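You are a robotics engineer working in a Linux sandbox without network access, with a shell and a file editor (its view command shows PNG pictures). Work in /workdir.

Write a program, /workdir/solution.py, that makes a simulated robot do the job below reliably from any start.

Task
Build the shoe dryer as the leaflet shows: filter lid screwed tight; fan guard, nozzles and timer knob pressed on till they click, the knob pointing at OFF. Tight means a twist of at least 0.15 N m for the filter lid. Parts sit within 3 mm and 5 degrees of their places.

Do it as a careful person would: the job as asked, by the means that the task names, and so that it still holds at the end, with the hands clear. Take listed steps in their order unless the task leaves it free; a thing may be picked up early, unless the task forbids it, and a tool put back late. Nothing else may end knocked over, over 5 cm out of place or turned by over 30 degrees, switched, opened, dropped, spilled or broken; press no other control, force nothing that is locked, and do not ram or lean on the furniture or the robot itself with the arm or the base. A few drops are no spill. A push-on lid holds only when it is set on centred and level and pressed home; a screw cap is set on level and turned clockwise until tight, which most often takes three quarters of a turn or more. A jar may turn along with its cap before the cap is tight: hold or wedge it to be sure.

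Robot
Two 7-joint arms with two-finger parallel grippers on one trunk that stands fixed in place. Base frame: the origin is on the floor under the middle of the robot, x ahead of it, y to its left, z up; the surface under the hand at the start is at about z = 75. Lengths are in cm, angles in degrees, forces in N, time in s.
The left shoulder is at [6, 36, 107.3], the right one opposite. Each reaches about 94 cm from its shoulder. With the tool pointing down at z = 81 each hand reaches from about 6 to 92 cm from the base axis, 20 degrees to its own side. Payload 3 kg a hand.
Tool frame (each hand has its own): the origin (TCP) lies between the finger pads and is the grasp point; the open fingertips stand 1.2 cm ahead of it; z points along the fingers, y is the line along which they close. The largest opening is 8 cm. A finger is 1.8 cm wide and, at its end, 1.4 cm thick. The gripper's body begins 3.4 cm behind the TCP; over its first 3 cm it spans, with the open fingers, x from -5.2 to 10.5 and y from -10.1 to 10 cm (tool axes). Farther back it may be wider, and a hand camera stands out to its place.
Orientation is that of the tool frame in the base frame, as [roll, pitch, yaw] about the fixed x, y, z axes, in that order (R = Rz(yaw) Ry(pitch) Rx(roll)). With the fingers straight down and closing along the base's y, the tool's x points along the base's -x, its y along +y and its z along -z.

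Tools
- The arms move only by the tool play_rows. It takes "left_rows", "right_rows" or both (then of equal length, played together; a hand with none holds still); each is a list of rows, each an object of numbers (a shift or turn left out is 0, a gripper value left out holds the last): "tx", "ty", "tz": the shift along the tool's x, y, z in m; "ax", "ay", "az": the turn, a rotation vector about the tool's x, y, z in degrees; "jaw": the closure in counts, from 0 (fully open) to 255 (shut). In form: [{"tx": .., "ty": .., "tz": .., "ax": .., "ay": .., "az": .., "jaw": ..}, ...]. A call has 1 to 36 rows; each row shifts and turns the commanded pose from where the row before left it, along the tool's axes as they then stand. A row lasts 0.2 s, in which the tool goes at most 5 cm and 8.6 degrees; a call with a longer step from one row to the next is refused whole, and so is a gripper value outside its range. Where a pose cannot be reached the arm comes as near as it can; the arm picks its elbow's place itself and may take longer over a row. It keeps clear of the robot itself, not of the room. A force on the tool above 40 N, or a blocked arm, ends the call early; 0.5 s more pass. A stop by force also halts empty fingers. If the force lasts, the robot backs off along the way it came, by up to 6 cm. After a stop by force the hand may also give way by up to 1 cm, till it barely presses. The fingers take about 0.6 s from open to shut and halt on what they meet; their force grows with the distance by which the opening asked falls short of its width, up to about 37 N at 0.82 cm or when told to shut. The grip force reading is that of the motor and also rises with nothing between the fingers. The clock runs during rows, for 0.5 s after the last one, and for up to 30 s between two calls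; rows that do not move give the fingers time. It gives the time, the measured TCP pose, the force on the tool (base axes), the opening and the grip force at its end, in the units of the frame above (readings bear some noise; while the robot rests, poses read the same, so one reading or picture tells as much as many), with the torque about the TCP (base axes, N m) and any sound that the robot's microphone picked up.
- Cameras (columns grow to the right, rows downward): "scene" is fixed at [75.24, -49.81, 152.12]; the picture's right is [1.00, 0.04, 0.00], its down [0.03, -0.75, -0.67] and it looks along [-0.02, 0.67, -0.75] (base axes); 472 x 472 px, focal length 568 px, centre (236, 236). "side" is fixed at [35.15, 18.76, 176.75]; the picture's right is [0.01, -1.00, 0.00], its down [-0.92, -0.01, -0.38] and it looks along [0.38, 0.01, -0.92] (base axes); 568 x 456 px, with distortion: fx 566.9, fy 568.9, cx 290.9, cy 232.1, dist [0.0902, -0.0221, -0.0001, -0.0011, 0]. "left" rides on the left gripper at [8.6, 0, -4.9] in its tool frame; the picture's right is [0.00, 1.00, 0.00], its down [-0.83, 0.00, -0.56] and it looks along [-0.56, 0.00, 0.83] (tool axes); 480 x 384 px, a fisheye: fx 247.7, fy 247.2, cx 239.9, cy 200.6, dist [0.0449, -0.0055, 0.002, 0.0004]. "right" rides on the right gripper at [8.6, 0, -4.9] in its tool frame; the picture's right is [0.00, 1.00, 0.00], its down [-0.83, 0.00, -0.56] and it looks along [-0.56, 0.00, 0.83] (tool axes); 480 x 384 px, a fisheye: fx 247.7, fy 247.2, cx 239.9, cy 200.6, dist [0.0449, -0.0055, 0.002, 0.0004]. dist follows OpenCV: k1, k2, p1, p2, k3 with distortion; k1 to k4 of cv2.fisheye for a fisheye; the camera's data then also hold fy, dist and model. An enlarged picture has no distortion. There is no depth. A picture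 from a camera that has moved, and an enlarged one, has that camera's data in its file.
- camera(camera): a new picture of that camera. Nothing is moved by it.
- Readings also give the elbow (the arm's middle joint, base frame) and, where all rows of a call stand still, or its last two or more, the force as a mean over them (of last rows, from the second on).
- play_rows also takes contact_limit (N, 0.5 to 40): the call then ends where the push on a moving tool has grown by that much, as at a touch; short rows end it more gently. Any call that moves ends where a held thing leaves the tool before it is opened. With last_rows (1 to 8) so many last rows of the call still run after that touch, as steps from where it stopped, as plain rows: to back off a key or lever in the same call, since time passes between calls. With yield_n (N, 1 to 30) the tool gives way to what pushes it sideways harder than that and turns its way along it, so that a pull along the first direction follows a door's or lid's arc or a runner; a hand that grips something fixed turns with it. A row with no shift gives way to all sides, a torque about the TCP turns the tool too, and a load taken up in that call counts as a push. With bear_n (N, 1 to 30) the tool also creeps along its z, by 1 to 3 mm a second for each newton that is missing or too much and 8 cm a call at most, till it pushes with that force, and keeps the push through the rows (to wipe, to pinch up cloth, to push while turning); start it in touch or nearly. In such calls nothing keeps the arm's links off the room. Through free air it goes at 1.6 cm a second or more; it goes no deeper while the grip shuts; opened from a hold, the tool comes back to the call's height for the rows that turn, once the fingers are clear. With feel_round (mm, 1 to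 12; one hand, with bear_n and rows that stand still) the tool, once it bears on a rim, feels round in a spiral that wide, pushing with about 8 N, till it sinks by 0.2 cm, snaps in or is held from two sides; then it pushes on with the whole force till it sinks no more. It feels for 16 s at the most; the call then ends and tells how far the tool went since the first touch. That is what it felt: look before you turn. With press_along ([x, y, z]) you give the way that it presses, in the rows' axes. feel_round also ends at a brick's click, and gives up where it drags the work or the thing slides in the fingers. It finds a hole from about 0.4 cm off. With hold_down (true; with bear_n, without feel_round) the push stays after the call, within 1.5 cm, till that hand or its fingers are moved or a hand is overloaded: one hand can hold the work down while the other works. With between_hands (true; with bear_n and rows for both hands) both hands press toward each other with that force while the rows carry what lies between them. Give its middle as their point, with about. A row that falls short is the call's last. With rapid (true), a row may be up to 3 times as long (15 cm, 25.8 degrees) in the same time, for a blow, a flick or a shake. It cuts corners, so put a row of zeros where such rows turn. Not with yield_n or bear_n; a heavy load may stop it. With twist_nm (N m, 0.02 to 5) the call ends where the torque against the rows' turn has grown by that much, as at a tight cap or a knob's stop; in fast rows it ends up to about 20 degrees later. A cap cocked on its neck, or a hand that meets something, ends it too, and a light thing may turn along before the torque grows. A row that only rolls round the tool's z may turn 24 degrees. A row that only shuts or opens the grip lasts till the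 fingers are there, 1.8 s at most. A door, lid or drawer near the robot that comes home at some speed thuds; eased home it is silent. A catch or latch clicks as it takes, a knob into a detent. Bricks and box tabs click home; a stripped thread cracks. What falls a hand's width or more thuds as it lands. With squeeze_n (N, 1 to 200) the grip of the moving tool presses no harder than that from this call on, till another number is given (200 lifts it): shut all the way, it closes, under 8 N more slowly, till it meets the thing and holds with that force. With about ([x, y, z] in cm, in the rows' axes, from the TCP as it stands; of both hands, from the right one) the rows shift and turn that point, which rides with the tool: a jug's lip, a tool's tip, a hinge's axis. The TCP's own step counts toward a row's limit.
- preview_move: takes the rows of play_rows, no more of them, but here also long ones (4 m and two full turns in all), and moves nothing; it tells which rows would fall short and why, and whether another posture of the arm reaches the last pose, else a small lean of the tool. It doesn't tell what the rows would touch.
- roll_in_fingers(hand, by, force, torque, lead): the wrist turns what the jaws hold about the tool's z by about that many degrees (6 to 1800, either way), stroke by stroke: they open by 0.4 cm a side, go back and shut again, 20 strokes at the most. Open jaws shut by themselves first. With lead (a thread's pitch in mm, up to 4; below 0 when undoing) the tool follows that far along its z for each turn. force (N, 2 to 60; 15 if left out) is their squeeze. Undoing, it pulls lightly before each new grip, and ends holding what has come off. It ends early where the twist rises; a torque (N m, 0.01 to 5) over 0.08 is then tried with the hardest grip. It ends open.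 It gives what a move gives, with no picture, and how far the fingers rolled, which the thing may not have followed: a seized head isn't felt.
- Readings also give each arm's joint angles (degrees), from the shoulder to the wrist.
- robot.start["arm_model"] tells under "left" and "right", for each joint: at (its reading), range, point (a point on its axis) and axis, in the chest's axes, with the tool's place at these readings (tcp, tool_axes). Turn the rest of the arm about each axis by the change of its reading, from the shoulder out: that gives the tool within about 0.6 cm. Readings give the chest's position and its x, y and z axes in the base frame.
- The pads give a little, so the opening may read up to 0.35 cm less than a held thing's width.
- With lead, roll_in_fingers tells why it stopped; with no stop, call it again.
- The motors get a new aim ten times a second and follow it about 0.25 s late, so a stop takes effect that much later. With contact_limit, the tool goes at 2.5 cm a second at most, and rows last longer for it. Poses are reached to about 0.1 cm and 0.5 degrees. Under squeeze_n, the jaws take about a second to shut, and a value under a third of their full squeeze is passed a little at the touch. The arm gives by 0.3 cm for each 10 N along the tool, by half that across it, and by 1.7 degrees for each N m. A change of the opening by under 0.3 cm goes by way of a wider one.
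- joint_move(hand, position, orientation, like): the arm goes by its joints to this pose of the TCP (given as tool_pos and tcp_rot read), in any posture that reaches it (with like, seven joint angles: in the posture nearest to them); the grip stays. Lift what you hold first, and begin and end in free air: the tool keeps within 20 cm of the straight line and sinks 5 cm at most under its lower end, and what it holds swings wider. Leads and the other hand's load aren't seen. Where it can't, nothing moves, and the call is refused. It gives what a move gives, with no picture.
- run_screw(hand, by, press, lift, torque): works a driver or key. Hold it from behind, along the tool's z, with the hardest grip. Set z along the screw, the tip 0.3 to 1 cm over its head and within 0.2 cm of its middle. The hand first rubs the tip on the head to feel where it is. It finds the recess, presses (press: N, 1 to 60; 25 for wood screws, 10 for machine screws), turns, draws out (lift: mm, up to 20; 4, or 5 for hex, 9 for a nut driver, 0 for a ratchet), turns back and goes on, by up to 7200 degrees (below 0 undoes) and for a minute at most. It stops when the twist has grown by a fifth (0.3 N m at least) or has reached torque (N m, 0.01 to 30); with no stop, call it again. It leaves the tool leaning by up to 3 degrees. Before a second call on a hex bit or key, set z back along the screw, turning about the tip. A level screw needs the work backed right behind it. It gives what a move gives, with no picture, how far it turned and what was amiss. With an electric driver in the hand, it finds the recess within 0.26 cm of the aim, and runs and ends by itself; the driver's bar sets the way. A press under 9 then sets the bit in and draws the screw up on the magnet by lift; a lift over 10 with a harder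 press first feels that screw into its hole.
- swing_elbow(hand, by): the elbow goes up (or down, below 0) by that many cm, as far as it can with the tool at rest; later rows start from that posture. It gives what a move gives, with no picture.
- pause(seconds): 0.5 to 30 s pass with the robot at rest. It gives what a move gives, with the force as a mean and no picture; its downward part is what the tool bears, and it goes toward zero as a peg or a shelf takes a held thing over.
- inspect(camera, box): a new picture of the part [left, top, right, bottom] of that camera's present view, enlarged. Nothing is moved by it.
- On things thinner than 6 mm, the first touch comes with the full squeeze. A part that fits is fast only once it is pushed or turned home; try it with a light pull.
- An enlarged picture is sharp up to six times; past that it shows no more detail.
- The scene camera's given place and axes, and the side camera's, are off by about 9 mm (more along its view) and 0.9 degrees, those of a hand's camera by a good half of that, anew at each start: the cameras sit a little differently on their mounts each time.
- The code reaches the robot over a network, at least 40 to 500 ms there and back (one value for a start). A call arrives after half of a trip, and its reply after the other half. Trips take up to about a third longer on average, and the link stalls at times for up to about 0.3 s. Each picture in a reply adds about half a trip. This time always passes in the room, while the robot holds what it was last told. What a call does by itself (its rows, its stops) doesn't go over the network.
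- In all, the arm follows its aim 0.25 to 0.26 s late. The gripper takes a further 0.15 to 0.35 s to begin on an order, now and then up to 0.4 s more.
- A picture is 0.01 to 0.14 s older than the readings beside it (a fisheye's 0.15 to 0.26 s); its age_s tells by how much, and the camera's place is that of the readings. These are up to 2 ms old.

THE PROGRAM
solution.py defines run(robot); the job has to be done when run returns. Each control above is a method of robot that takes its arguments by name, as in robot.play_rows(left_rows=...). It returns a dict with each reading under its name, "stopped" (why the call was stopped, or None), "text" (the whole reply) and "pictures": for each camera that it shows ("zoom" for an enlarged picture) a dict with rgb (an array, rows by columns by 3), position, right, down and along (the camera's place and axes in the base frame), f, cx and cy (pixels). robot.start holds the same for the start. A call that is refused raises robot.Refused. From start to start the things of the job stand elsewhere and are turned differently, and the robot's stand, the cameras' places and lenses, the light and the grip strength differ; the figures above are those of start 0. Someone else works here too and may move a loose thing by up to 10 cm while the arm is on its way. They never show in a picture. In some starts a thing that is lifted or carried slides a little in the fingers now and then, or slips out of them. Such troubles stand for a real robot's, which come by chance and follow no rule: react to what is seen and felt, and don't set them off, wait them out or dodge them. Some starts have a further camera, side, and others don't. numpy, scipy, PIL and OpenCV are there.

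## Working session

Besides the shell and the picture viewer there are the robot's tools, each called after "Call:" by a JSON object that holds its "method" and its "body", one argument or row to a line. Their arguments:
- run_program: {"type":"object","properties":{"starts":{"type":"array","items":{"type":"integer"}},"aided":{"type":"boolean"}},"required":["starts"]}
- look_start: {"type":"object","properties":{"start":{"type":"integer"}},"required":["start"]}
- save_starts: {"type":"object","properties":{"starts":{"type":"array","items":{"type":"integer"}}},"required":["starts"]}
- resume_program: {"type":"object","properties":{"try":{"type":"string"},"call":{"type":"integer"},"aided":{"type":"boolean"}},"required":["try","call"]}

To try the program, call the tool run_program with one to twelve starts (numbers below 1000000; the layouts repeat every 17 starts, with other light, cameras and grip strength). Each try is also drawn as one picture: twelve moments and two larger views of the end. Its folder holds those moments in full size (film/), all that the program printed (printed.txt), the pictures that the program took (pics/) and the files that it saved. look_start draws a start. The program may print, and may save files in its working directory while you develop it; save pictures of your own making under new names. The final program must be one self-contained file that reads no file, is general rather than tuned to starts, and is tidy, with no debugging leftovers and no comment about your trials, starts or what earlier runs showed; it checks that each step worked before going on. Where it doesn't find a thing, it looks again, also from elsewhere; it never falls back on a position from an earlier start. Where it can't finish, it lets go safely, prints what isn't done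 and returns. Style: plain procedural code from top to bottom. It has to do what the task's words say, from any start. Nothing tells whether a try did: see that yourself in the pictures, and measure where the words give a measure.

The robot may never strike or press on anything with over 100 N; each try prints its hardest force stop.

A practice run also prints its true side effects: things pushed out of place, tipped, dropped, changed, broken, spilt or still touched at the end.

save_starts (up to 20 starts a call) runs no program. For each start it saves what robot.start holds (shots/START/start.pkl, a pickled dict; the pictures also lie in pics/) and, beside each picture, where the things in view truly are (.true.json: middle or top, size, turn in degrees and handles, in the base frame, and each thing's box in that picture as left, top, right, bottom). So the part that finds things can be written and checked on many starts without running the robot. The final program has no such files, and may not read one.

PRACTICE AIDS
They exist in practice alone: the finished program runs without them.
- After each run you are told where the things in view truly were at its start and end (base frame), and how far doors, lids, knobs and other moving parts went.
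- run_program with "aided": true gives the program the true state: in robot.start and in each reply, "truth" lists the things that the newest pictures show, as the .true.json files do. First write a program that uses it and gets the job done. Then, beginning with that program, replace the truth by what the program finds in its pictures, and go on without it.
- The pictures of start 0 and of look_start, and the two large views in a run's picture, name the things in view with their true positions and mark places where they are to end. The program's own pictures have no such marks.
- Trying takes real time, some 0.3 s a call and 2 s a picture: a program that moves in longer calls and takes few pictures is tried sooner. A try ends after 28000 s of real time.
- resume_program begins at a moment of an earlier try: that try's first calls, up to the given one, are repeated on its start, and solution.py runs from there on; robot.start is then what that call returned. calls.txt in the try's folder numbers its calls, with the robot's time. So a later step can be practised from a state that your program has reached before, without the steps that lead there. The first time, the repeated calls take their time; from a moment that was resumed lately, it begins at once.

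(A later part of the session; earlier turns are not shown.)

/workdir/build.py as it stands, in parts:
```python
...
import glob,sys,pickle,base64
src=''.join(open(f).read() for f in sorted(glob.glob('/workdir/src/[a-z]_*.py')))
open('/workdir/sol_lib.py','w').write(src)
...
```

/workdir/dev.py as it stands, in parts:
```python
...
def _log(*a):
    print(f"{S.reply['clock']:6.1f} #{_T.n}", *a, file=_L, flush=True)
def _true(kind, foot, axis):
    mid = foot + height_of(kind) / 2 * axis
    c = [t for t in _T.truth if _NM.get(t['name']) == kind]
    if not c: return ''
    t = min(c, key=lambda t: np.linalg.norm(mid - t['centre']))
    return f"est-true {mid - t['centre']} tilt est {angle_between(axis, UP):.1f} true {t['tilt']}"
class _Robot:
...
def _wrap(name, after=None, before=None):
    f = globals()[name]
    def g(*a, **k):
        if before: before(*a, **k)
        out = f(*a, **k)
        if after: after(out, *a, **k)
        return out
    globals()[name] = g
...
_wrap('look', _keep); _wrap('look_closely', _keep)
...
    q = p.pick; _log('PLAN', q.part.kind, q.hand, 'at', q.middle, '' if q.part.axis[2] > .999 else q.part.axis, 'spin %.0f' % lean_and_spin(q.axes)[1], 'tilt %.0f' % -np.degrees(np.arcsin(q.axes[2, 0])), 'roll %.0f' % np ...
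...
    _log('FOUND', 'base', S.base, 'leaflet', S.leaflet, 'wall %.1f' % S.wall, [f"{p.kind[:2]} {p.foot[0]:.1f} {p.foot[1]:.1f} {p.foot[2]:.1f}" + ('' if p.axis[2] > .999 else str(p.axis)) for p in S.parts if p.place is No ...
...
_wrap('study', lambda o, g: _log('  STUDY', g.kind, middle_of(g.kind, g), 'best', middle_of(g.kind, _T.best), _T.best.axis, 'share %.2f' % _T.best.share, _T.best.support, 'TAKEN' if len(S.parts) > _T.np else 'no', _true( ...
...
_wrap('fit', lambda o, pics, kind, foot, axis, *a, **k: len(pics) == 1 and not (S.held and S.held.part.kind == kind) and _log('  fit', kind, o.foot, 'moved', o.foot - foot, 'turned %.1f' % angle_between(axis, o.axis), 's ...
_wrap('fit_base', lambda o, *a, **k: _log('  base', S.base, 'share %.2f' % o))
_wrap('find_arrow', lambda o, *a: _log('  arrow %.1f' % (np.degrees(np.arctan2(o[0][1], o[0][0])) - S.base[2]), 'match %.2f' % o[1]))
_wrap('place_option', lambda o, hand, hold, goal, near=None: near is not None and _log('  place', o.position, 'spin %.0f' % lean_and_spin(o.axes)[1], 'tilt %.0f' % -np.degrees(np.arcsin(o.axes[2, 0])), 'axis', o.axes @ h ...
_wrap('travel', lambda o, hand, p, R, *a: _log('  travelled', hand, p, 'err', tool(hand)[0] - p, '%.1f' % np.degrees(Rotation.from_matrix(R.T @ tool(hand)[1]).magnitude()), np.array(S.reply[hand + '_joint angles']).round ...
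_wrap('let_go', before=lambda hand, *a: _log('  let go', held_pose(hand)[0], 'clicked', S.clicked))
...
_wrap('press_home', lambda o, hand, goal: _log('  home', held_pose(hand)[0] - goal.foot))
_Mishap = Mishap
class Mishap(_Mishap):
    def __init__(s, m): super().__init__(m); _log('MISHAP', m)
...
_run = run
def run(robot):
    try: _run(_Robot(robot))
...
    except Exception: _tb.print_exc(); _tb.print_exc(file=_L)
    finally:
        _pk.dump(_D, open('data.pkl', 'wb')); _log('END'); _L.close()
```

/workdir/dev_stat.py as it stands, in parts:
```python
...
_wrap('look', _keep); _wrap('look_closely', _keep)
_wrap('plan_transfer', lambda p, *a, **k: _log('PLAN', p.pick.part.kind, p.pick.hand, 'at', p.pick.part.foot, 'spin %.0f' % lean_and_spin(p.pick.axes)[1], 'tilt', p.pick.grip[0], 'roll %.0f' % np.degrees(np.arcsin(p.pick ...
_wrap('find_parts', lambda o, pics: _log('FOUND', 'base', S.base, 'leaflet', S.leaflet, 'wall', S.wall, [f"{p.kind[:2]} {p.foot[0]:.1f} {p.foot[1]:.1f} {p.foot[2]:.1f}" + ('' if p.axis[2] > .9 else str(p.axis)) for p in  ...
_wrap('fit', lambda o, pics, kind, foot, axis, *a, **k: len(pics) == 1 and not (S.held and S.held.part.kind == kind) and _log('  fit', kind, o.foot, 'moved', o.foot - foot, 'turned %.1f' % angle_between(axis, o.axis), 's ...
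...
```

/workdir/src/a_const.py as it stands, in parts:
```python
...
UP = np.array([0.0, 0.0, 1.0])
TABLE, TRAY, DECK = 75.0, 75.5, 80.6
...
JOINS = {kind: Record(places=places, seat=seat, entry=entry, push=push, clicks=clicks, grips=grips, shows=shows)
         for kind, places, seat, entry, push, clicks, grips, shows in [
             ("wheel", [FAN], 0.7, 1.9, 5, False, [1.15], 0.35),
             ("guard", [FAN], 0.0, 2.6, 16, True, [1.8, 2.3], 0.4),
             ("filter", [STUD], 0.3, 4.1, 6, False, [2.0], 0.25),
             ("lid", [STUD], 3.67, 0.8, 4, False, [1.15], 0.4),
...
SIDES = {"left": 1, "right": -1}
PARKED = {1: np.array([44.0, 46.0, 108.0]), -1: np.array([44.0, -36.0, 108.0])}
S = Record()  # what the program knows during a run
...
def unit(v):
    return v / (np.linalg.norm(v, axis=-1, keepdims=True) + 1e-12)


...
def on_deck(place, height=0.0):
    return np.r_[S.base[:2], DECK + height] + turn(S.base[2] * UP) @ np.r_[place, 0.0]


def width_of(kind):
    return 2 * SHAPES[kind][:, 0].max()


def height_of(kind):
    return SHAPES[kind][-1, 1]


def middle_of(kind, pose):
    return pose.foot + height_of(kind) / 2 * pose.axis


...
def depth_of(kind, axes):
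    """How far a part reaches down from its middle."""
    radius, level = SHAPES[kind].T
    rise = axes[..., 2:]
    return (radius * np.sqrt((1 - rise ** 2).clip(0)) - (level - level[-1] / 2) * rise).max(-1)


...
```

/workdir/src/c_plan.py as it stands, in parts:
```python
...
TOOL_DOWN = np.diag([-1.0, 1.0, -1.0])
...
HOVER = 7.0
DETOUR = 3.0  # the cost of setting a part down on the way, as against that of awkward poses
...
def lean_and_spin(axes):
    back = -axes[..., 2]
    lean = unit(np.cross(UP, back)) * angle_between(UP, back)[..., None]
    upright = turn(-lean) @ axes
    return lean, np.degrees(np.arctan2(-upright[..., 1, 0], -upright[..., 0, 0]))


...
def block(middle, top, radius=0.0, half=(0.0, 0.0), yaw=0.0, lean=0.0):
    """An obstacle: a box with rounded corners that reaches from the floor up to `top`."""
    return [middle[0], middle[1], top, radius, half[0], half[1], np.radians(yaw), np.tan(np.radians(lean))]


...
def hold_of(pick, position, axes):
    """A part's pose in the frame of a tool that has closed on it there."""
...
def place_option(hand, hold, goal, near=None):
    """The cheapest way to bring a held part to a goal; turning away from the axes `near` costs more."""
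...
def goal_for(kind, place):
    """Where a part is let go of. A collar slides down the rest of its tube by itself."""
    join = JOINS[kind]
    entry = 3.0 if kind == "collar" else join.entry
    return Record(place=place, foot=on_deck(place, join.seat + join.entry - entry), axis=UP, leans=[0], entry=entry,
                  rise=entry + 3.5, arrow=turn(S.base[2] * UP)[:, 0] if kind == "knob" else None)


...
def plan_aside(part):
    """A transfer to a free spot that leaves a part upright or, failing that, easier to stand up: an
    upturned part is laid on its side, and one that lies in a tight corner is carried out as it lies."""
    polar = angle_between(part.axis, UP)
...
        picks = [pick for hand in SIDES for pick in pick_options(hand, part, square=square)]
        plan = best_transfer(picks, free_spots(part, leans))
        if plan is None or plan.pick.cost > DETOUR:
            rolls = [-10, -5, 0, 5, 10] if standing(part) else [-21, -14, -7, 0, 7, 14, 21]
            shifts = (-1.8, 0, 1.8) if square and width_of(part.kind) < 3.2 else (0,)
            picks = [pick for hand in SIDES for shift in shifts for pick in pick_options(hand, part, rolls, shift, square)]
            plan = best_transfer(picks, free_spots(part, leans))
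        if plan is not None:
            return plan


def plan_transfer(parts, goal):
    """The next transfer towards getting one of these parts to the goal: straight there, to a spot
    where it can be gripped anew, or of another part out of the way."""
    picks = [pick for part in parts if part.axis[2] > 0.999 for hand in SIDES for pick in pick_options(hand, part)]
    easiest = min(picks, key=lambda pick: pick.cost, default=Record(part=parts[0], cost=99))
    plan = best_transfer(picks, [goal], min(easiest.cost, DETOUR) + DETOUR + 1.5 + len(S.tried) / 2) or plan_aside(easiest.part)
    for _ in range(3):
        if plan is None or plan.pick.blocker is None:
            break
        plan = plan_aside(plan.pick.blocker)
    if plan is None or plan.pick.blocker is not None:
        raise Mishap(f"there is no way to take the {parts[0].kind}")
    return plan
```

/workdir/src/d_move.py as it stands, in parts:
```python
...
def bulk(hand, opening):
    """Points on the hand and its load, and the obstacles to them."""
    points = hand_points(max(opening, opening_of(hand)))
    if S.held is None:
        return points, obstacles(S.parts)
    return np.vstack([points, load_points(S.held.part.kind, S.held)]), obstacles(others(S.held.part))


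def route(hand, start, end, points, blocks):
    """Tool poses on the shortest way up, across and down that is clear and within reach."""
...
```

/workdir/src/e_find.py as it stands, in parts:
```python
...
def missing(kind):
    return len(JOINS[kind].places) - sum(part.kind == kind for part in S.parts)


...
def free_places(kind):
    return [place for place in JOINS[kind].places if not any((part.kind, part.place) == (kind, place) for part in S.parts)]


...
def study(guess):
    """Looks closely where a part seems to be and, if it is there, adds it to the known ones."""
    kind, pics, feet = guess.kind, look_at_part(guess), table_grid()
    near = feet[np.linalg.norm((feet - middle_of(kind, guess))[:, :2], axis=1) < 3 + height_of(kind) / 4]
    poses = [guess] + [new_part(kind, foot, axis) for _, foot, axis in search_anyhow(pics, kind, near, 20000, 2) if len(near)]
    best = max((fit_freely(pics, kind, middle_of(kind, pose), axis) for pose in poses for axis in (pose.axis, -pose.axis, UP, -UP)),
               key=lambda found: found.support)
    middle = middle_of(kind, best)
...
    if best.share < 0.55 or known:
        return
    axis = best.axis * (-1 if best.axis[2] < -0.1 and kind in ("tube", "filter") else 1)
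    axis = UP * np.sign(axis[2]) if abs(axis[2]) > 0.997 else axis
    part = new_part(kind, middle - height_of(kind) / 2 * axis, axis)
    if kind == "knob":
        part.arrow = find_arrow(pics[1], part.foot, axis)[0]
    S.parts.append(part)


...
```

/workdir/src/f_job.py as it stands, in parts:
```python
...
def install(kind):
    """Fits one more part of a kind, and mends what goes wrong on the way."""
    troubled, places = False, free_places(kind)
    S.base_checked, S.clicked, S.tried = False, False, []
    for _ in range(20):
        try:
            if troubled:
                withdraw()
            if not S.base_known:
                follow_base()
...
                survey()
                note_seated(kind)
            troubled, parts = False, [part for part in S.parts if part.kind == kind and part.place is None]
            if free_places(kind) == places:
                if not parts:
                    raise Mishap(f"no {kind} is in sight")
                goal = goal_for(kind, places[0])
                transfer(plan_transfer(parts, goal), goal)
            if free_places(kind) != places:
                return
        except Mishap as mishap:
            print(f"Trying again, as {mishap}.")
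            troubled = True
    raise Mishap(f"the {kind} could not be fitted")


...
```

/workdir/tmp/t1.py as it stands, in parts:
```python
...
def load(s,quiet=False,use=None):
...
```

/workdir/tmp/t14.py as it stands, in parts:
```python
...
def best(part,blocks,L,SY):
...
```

```bash
cd /workdir; python3 - <<'E'
def sub(f,a,b,n=1):
    p='/workdir/'+f; s=open(p).read(); assert s.count(a)==n,(f,a,s.count(a)); open(p,'w').write(s.replace(a,b))
def between(f,a,b,new):
    p='/workdir/'+f; s=open(p).read(); i=s.index(a); j=s.index(b,i) if b else len(s); open(p,'w').write(s[:i]+new+s[j:])
sub('src/f_job.py','if any(map(missing, JOINS)) and (troubled or missing(kind)):','if troubled or any(map(missing, JOINS)):')
sub('src/e_find.py','''known = any(np.linalg.norm(middle - middle_of(other.kind, other)) < 1.2 and other.kind != "guard" for other in S.parts)''','''known = kind != "guard" and any(np.linalg.norm(middle - middle_of(other.kind, other)) < 1.2 for other in S.parts)''')
sub('src/c_plan.py','min(easiest.cost, DETOUR) + DETOUR + 1.5)','min(easiest.cost, DETOUR) + DETOUR + 1.5 + len(S.tried) / 2)')
sub('src/c_plan.py','''    aims = [[0] if part.kind == "tube" else [0, 7, 14]] if polar < 135 else [[90, 98]]
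    for leans, square in [(aims[0], True)] + [([90 * round(polar / 90)], square) for square in (True, False)] * int(polar > 14):
''','''    aims = [([90, 98] if polar > 135 else [0] if part.kind == "tube" else [0, 7, 14], True)]
    if polar > 45:
        aims += [([90 * round(polar / 90)], square) for square in (True, False)]
    for leans, square in aims:
''')
between('dev.py',"_wrap('plan_transfer'","_wrap('fit',",'''def _plan(p, *a, **k):
    q = p.pick; _log('PLAN', q.part.kind, q.hand, 'at', q.middle, '' if q.part.axis[2] > .999 else q.part.axis, 'spin %.0f' % lean_and_spin(q.axes)[1], 'tilt %.0f' % -np.degrees(np.arcsin(q.axes[2, 0])), 'roll %.0f' % np.degrees(np.arcsin(q.axes[2, 1])), 'open %.1f' % q.opening, 'cost %.1f' % q.cost, 'to', p.goal.place, p.goal.foot, p.goal.leans, '' if q.square else 'LOOSE')
_wrap('transfer', before=_plan)
def _found(*a):
    _log('FOUND', 'base', S.base, 'leaflet', S.leaflet, 'wall %.1f' % S.wall, [f"{p.kind[:2]} {p.foot[0]:.1f} {p.foot[1]:.1f} {p.foot[2]:.1f}" + ('' if p.axis[2] > .999 else str(p.axis)) for p in S.parts if p.place is None], 'missing', [k for k in JOINS if missing(k)])
_wrap('find_standing_parts', _found); _wrap('survey', _found)
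_wrap('search_anyhow', lambda o, pics, kind, *a: _log('  search', kind, ['%.2f %s %s' % (r, (f + height_of(kind) / 2 * ax).round(1), ax.round(1)) for r, f, ax in o]))
_wrap('study', lambda o, g: _log('  STUDY', g.kind, middle_of(g.kind, g), 'best', middle_of(g.kind, _T.best), _T.best.axis, 'share %.2f' % _T.best.share, _T.best.support, 'TAKEN' if len(S.parts) > _T.np else 'no', _true(g.kind, _T.best.foot, _T.best.axis)), lambda g: vars(_T).update(np=len(S.parts), best=None))
_wrap('fit_freely', lambda o, *a: (getattr(_T, 'best', None) is None or o.support > _T.best.support) and vars(_T).update(best=o))
''')
between('dev.py',"_wrap('place_option'","_wrap('travel'",'''_wrap('place_option', lambda o, hand, hold, goal, near=None: near is not None and _log('  place', o.position, 'spin %.0f' % lean_and_spin(o.axes)[1], 'tilt %.0f' % -np.degrees(np.arcsin(o.axes[2, 0])), 'axis', o.axes @ hold.axis, 'cost %.1f' % o.cost, 'goal', goal.foot))
''')
between('dev.py',"_wrap('find_parts'","_Mishap = Mishap",'')
sub('dev.py',"    except Exception: _tb","    except _Stop: pass\n    except Exception: _tb")
sub('dev.py',"_run = run\n","class _Stop(Exception): pass\n_run = run\n")
E
python3 build.py; cat > tmp/dry.py <<'E'
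# kinematic dry run of planner and routes over the layouts; "stray" mode drops a part at random
from ld import *
import json,os
LAY=pickle.load(open('/workdir/tmp/layouts.pkl','rb')) if os.path.exists('/workdir/tmp/layouts.pkl') else None
def layout(s):
    vars(S).update(pickle.loads(pickle.dumps(LAY[s]))); S.tried=[]; S.held=None; S.working=None; S.fixtures=[]; S.random=np.random.default_rng(s)
    for side in (1, -1):
        on_tray = [part for part in S.parts if part.level == TRAY and side * (part.foot[1] - S.base[1]) > 0]
        for parts, top, rim in ((on_tray, TRAY, 4.3), ([part for part in on_tray if part.kind == "tube"], TRAY + 2.8, 2.3)):
            middle, size, yaw = cv2.minAreaRect(np.array([part.foot[:2] for part in parts], np.float32))
            S.fixtures.append(block(middle, top, 0, np.array(size) / 2 + rim, yaw))
    POSE.update({h:(PARKED[SIDES[h]],TOOL_DOWN) for h in SIDES})
def way(hand,end,opening):
    S.reply={hand+'_opening':opening}
    if S.working not in (hand,None):
        o=S.working; S.working=None; h=S.held; S.held=None; way(o,(PARKED[SIDES[o]],TOOL_DOWN),opening); S.held=h; S.reply={hand+'_opening':opening}
    S.working=hand
    r=route(hand,POSE[hand],end,*bulk(hand,opening)); POSE[hand]=end; return len(r)
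def tl(R): return -np.degrees(np.arcsin(R[2,0]))
def desc(pl):
    pk=pl.pick; return f"{pk.part.kind[:2]}{'>%d'%pl.goal.leans[0] if pl.goal.place is None else ''}{'' if pk.square else 'L'} {pk.hand[0]}{lean_and_spin(pk.axes)[1]:.0f}/{tl(pk.axes):.0f}:{pk.cost:.1f}"
POSE={}
def step(kind,out,only=None):
    S.tried=[]
    for k in range(7):
        place=free_places(kind)[0]; g=goal_for(kind,place)
        try:
            pl=plan_transfer(only or [p for p in S.parts if p.kind==kind and p.place is None],g); pk=pl.pick; p=pk.part; out.append(desc(pl)); S.tried.append(pk)
            way(pk.hand,(pk.position+HOVER*UP,pk.axes),pk.opening)
            S.held=hold_of(pk,pk.position,pk.axes)
            o=place_option(pk.hand,S.held,pl.goal); out[-1]+=f" @{tl(o.axes):.0f}:{o.cost:.1f}"
            way(pk.hand,(o.position+pl.goal.rise*UP+unit(o.axes[:,0]*[1,1,0])*2.5*(p.kind=='tube' and pl.goal is g),o.axes),width_of(p.kind))
            p.arrow=o.axes@S.held.arrow; POSE[pk.hand]=(o.position+HOVER*UP,o.axes); ax=o.axes@S.held.axis; S.held=None
        except Mishap as e:
            out.append('!!'+str(e)); S.held=None
            if 'no way to take' in str(e): return False
            continue
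        p.axis=unit(ax*([1,1,0] if pl.goal.leans[0]==90 else UP)); p.foot=pl.goal.foot+depth_of(p.kind,p.axis)*UP-height_of(p.kind)/2*p.axis; p.level=pl.goal.foot[2]
        if pl.goal is g:
            p.place=place; p.foot=on_deck(place,JOINS[kind].seat); return True
    return False
if __name__=='__main__':
  for s in map(int,sys.argv[1:]):
    layout(s); t0=time.time(); out=[]
    for kind in JOINS:
        while free_places(kind) and step(kind,out): pass
    print(s,'|'.join(o for o in out if '>' in o or '!' in o or float(o.split(':')[1].split()[0])>3),round(time.time()-t0),flush=True)
E
cd tmp; python3 - <<'E'
import sys; sys.path.insert(0,'/workdir/tmp')
import pickle,importlib.util,types
src=''.join(open(f'/workdir/tmp/src_v3/{f}').read() for f in ('a_const.py','b_vision.py','c_plan.py','d_move.py','e_find.py','f_job.py'))
m=types.ModuleType('sol_lib'); exec(src,m.__dict__); sys.modules['sol_lib']=m
import t13
L={}
for s in range(17):
    t13.layout(s); L[s]=pickle.loads(pickle.dumps(vars(m.S)))
pickle.dump(L,open('/workdir/tmp/layouts.pkl','wb'))
E
export OMP_NUM_THREADS=1; (timeout 500 python3 dry.py 0 1 2 3 4 5 6 7 > o1.txt 2>&1 &) ; timeout 500 python3 dry.py 8 9 10 11 12 13 14 15 16 > o2.txt 2>&1; sleep 5; cat o1.txt o2.txt
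```

```text
0 li>0 r48/-0:0.1 @-0:0.9|tu>0 r168/-30:1.3 @-30:0.0|tu>0 r12/24:0.5 @24:0.3|kn>0 r-110/-42:6.6 @-35:1.4|co>0 r-156/-6:3.1 @-6:0.0 13
1 co>0 r138/-18:1.3 @-18:0.0|tu>0 r156/-30:1.2 @-30:0.0|kn>0 r65/30:5.7 @23:1.2|tu>0 r12/18:0.3 @18:0.2|co>0 r-150/-6:2.7 @-6:0.0 14
2 kn>0 l150/-18:3.6 @-18:0.0 15
3 li>0 r48/-0:0.4 @-0:0.0|kn l-30/6:4.5 @6:1.3|no>0 l-54/-30:0.9 @-30:0.0 8
4 kn>0 l139/-12:5.5 @-12:0.0|co l-132/-18:3.4 @-18:0.0 10
5 kn l-36/6:4.3 @6:1.2 6
6 kn>0 r168/-42:5.9 @-42:0.0|tu>0 r18/18:0.5 @18:0.3|co>0 r-150/-6:2.4 @-6:0.2 9
7 li>0 r42/-0:0.4 @-0:0.0|kn>0 r133/-12:2.4 @-12:0.0 12
8 li>0 r42/-0:0.1 @-0:0.9|tu>0 r162/-30:1.3 @-30:0.1|tu>0 r12/18:0.5 @18:0.3|kn>0 r-116/-42:6.6 @-28:2.4|no>0 l48/-12:0.2 @-12:0.0|co>0 r144/-12:0.6 @-12:0.0 11
9 tu>0 r42/12:0.1 @12:0.0|no>0 l48/-12:0.2 @-12:0.0 7
10 kn>0 l156/-30:5.0 @-30:0.0|no>0 l-48/-6:0.0 @-6:0.0|co l-132/-30:4.0 @-30:0.0 10
11 li>0 r42/-0:0.3 @-0:0.1|kn>0 r140/-24:4.3 @-24:0.1 16
12 li>0 r36/-0:0.4 @-0:0.1|kn>0 r66/6:3.2 @6:0.0 17
13 tu>0 r48/12:0.3 @12:0.1|no>0 l114/6:0.3 @6:1.0 9
14 kn>0 r146/-36:5.2 @-36:0.1 10
15 kn>0 l140/-18:4.3 @-18:0.0|no>0 l42/-12:0.1 @-12:0.1 12
16 no>0 l-48/-30:1.4 @-30:0.0 9
```

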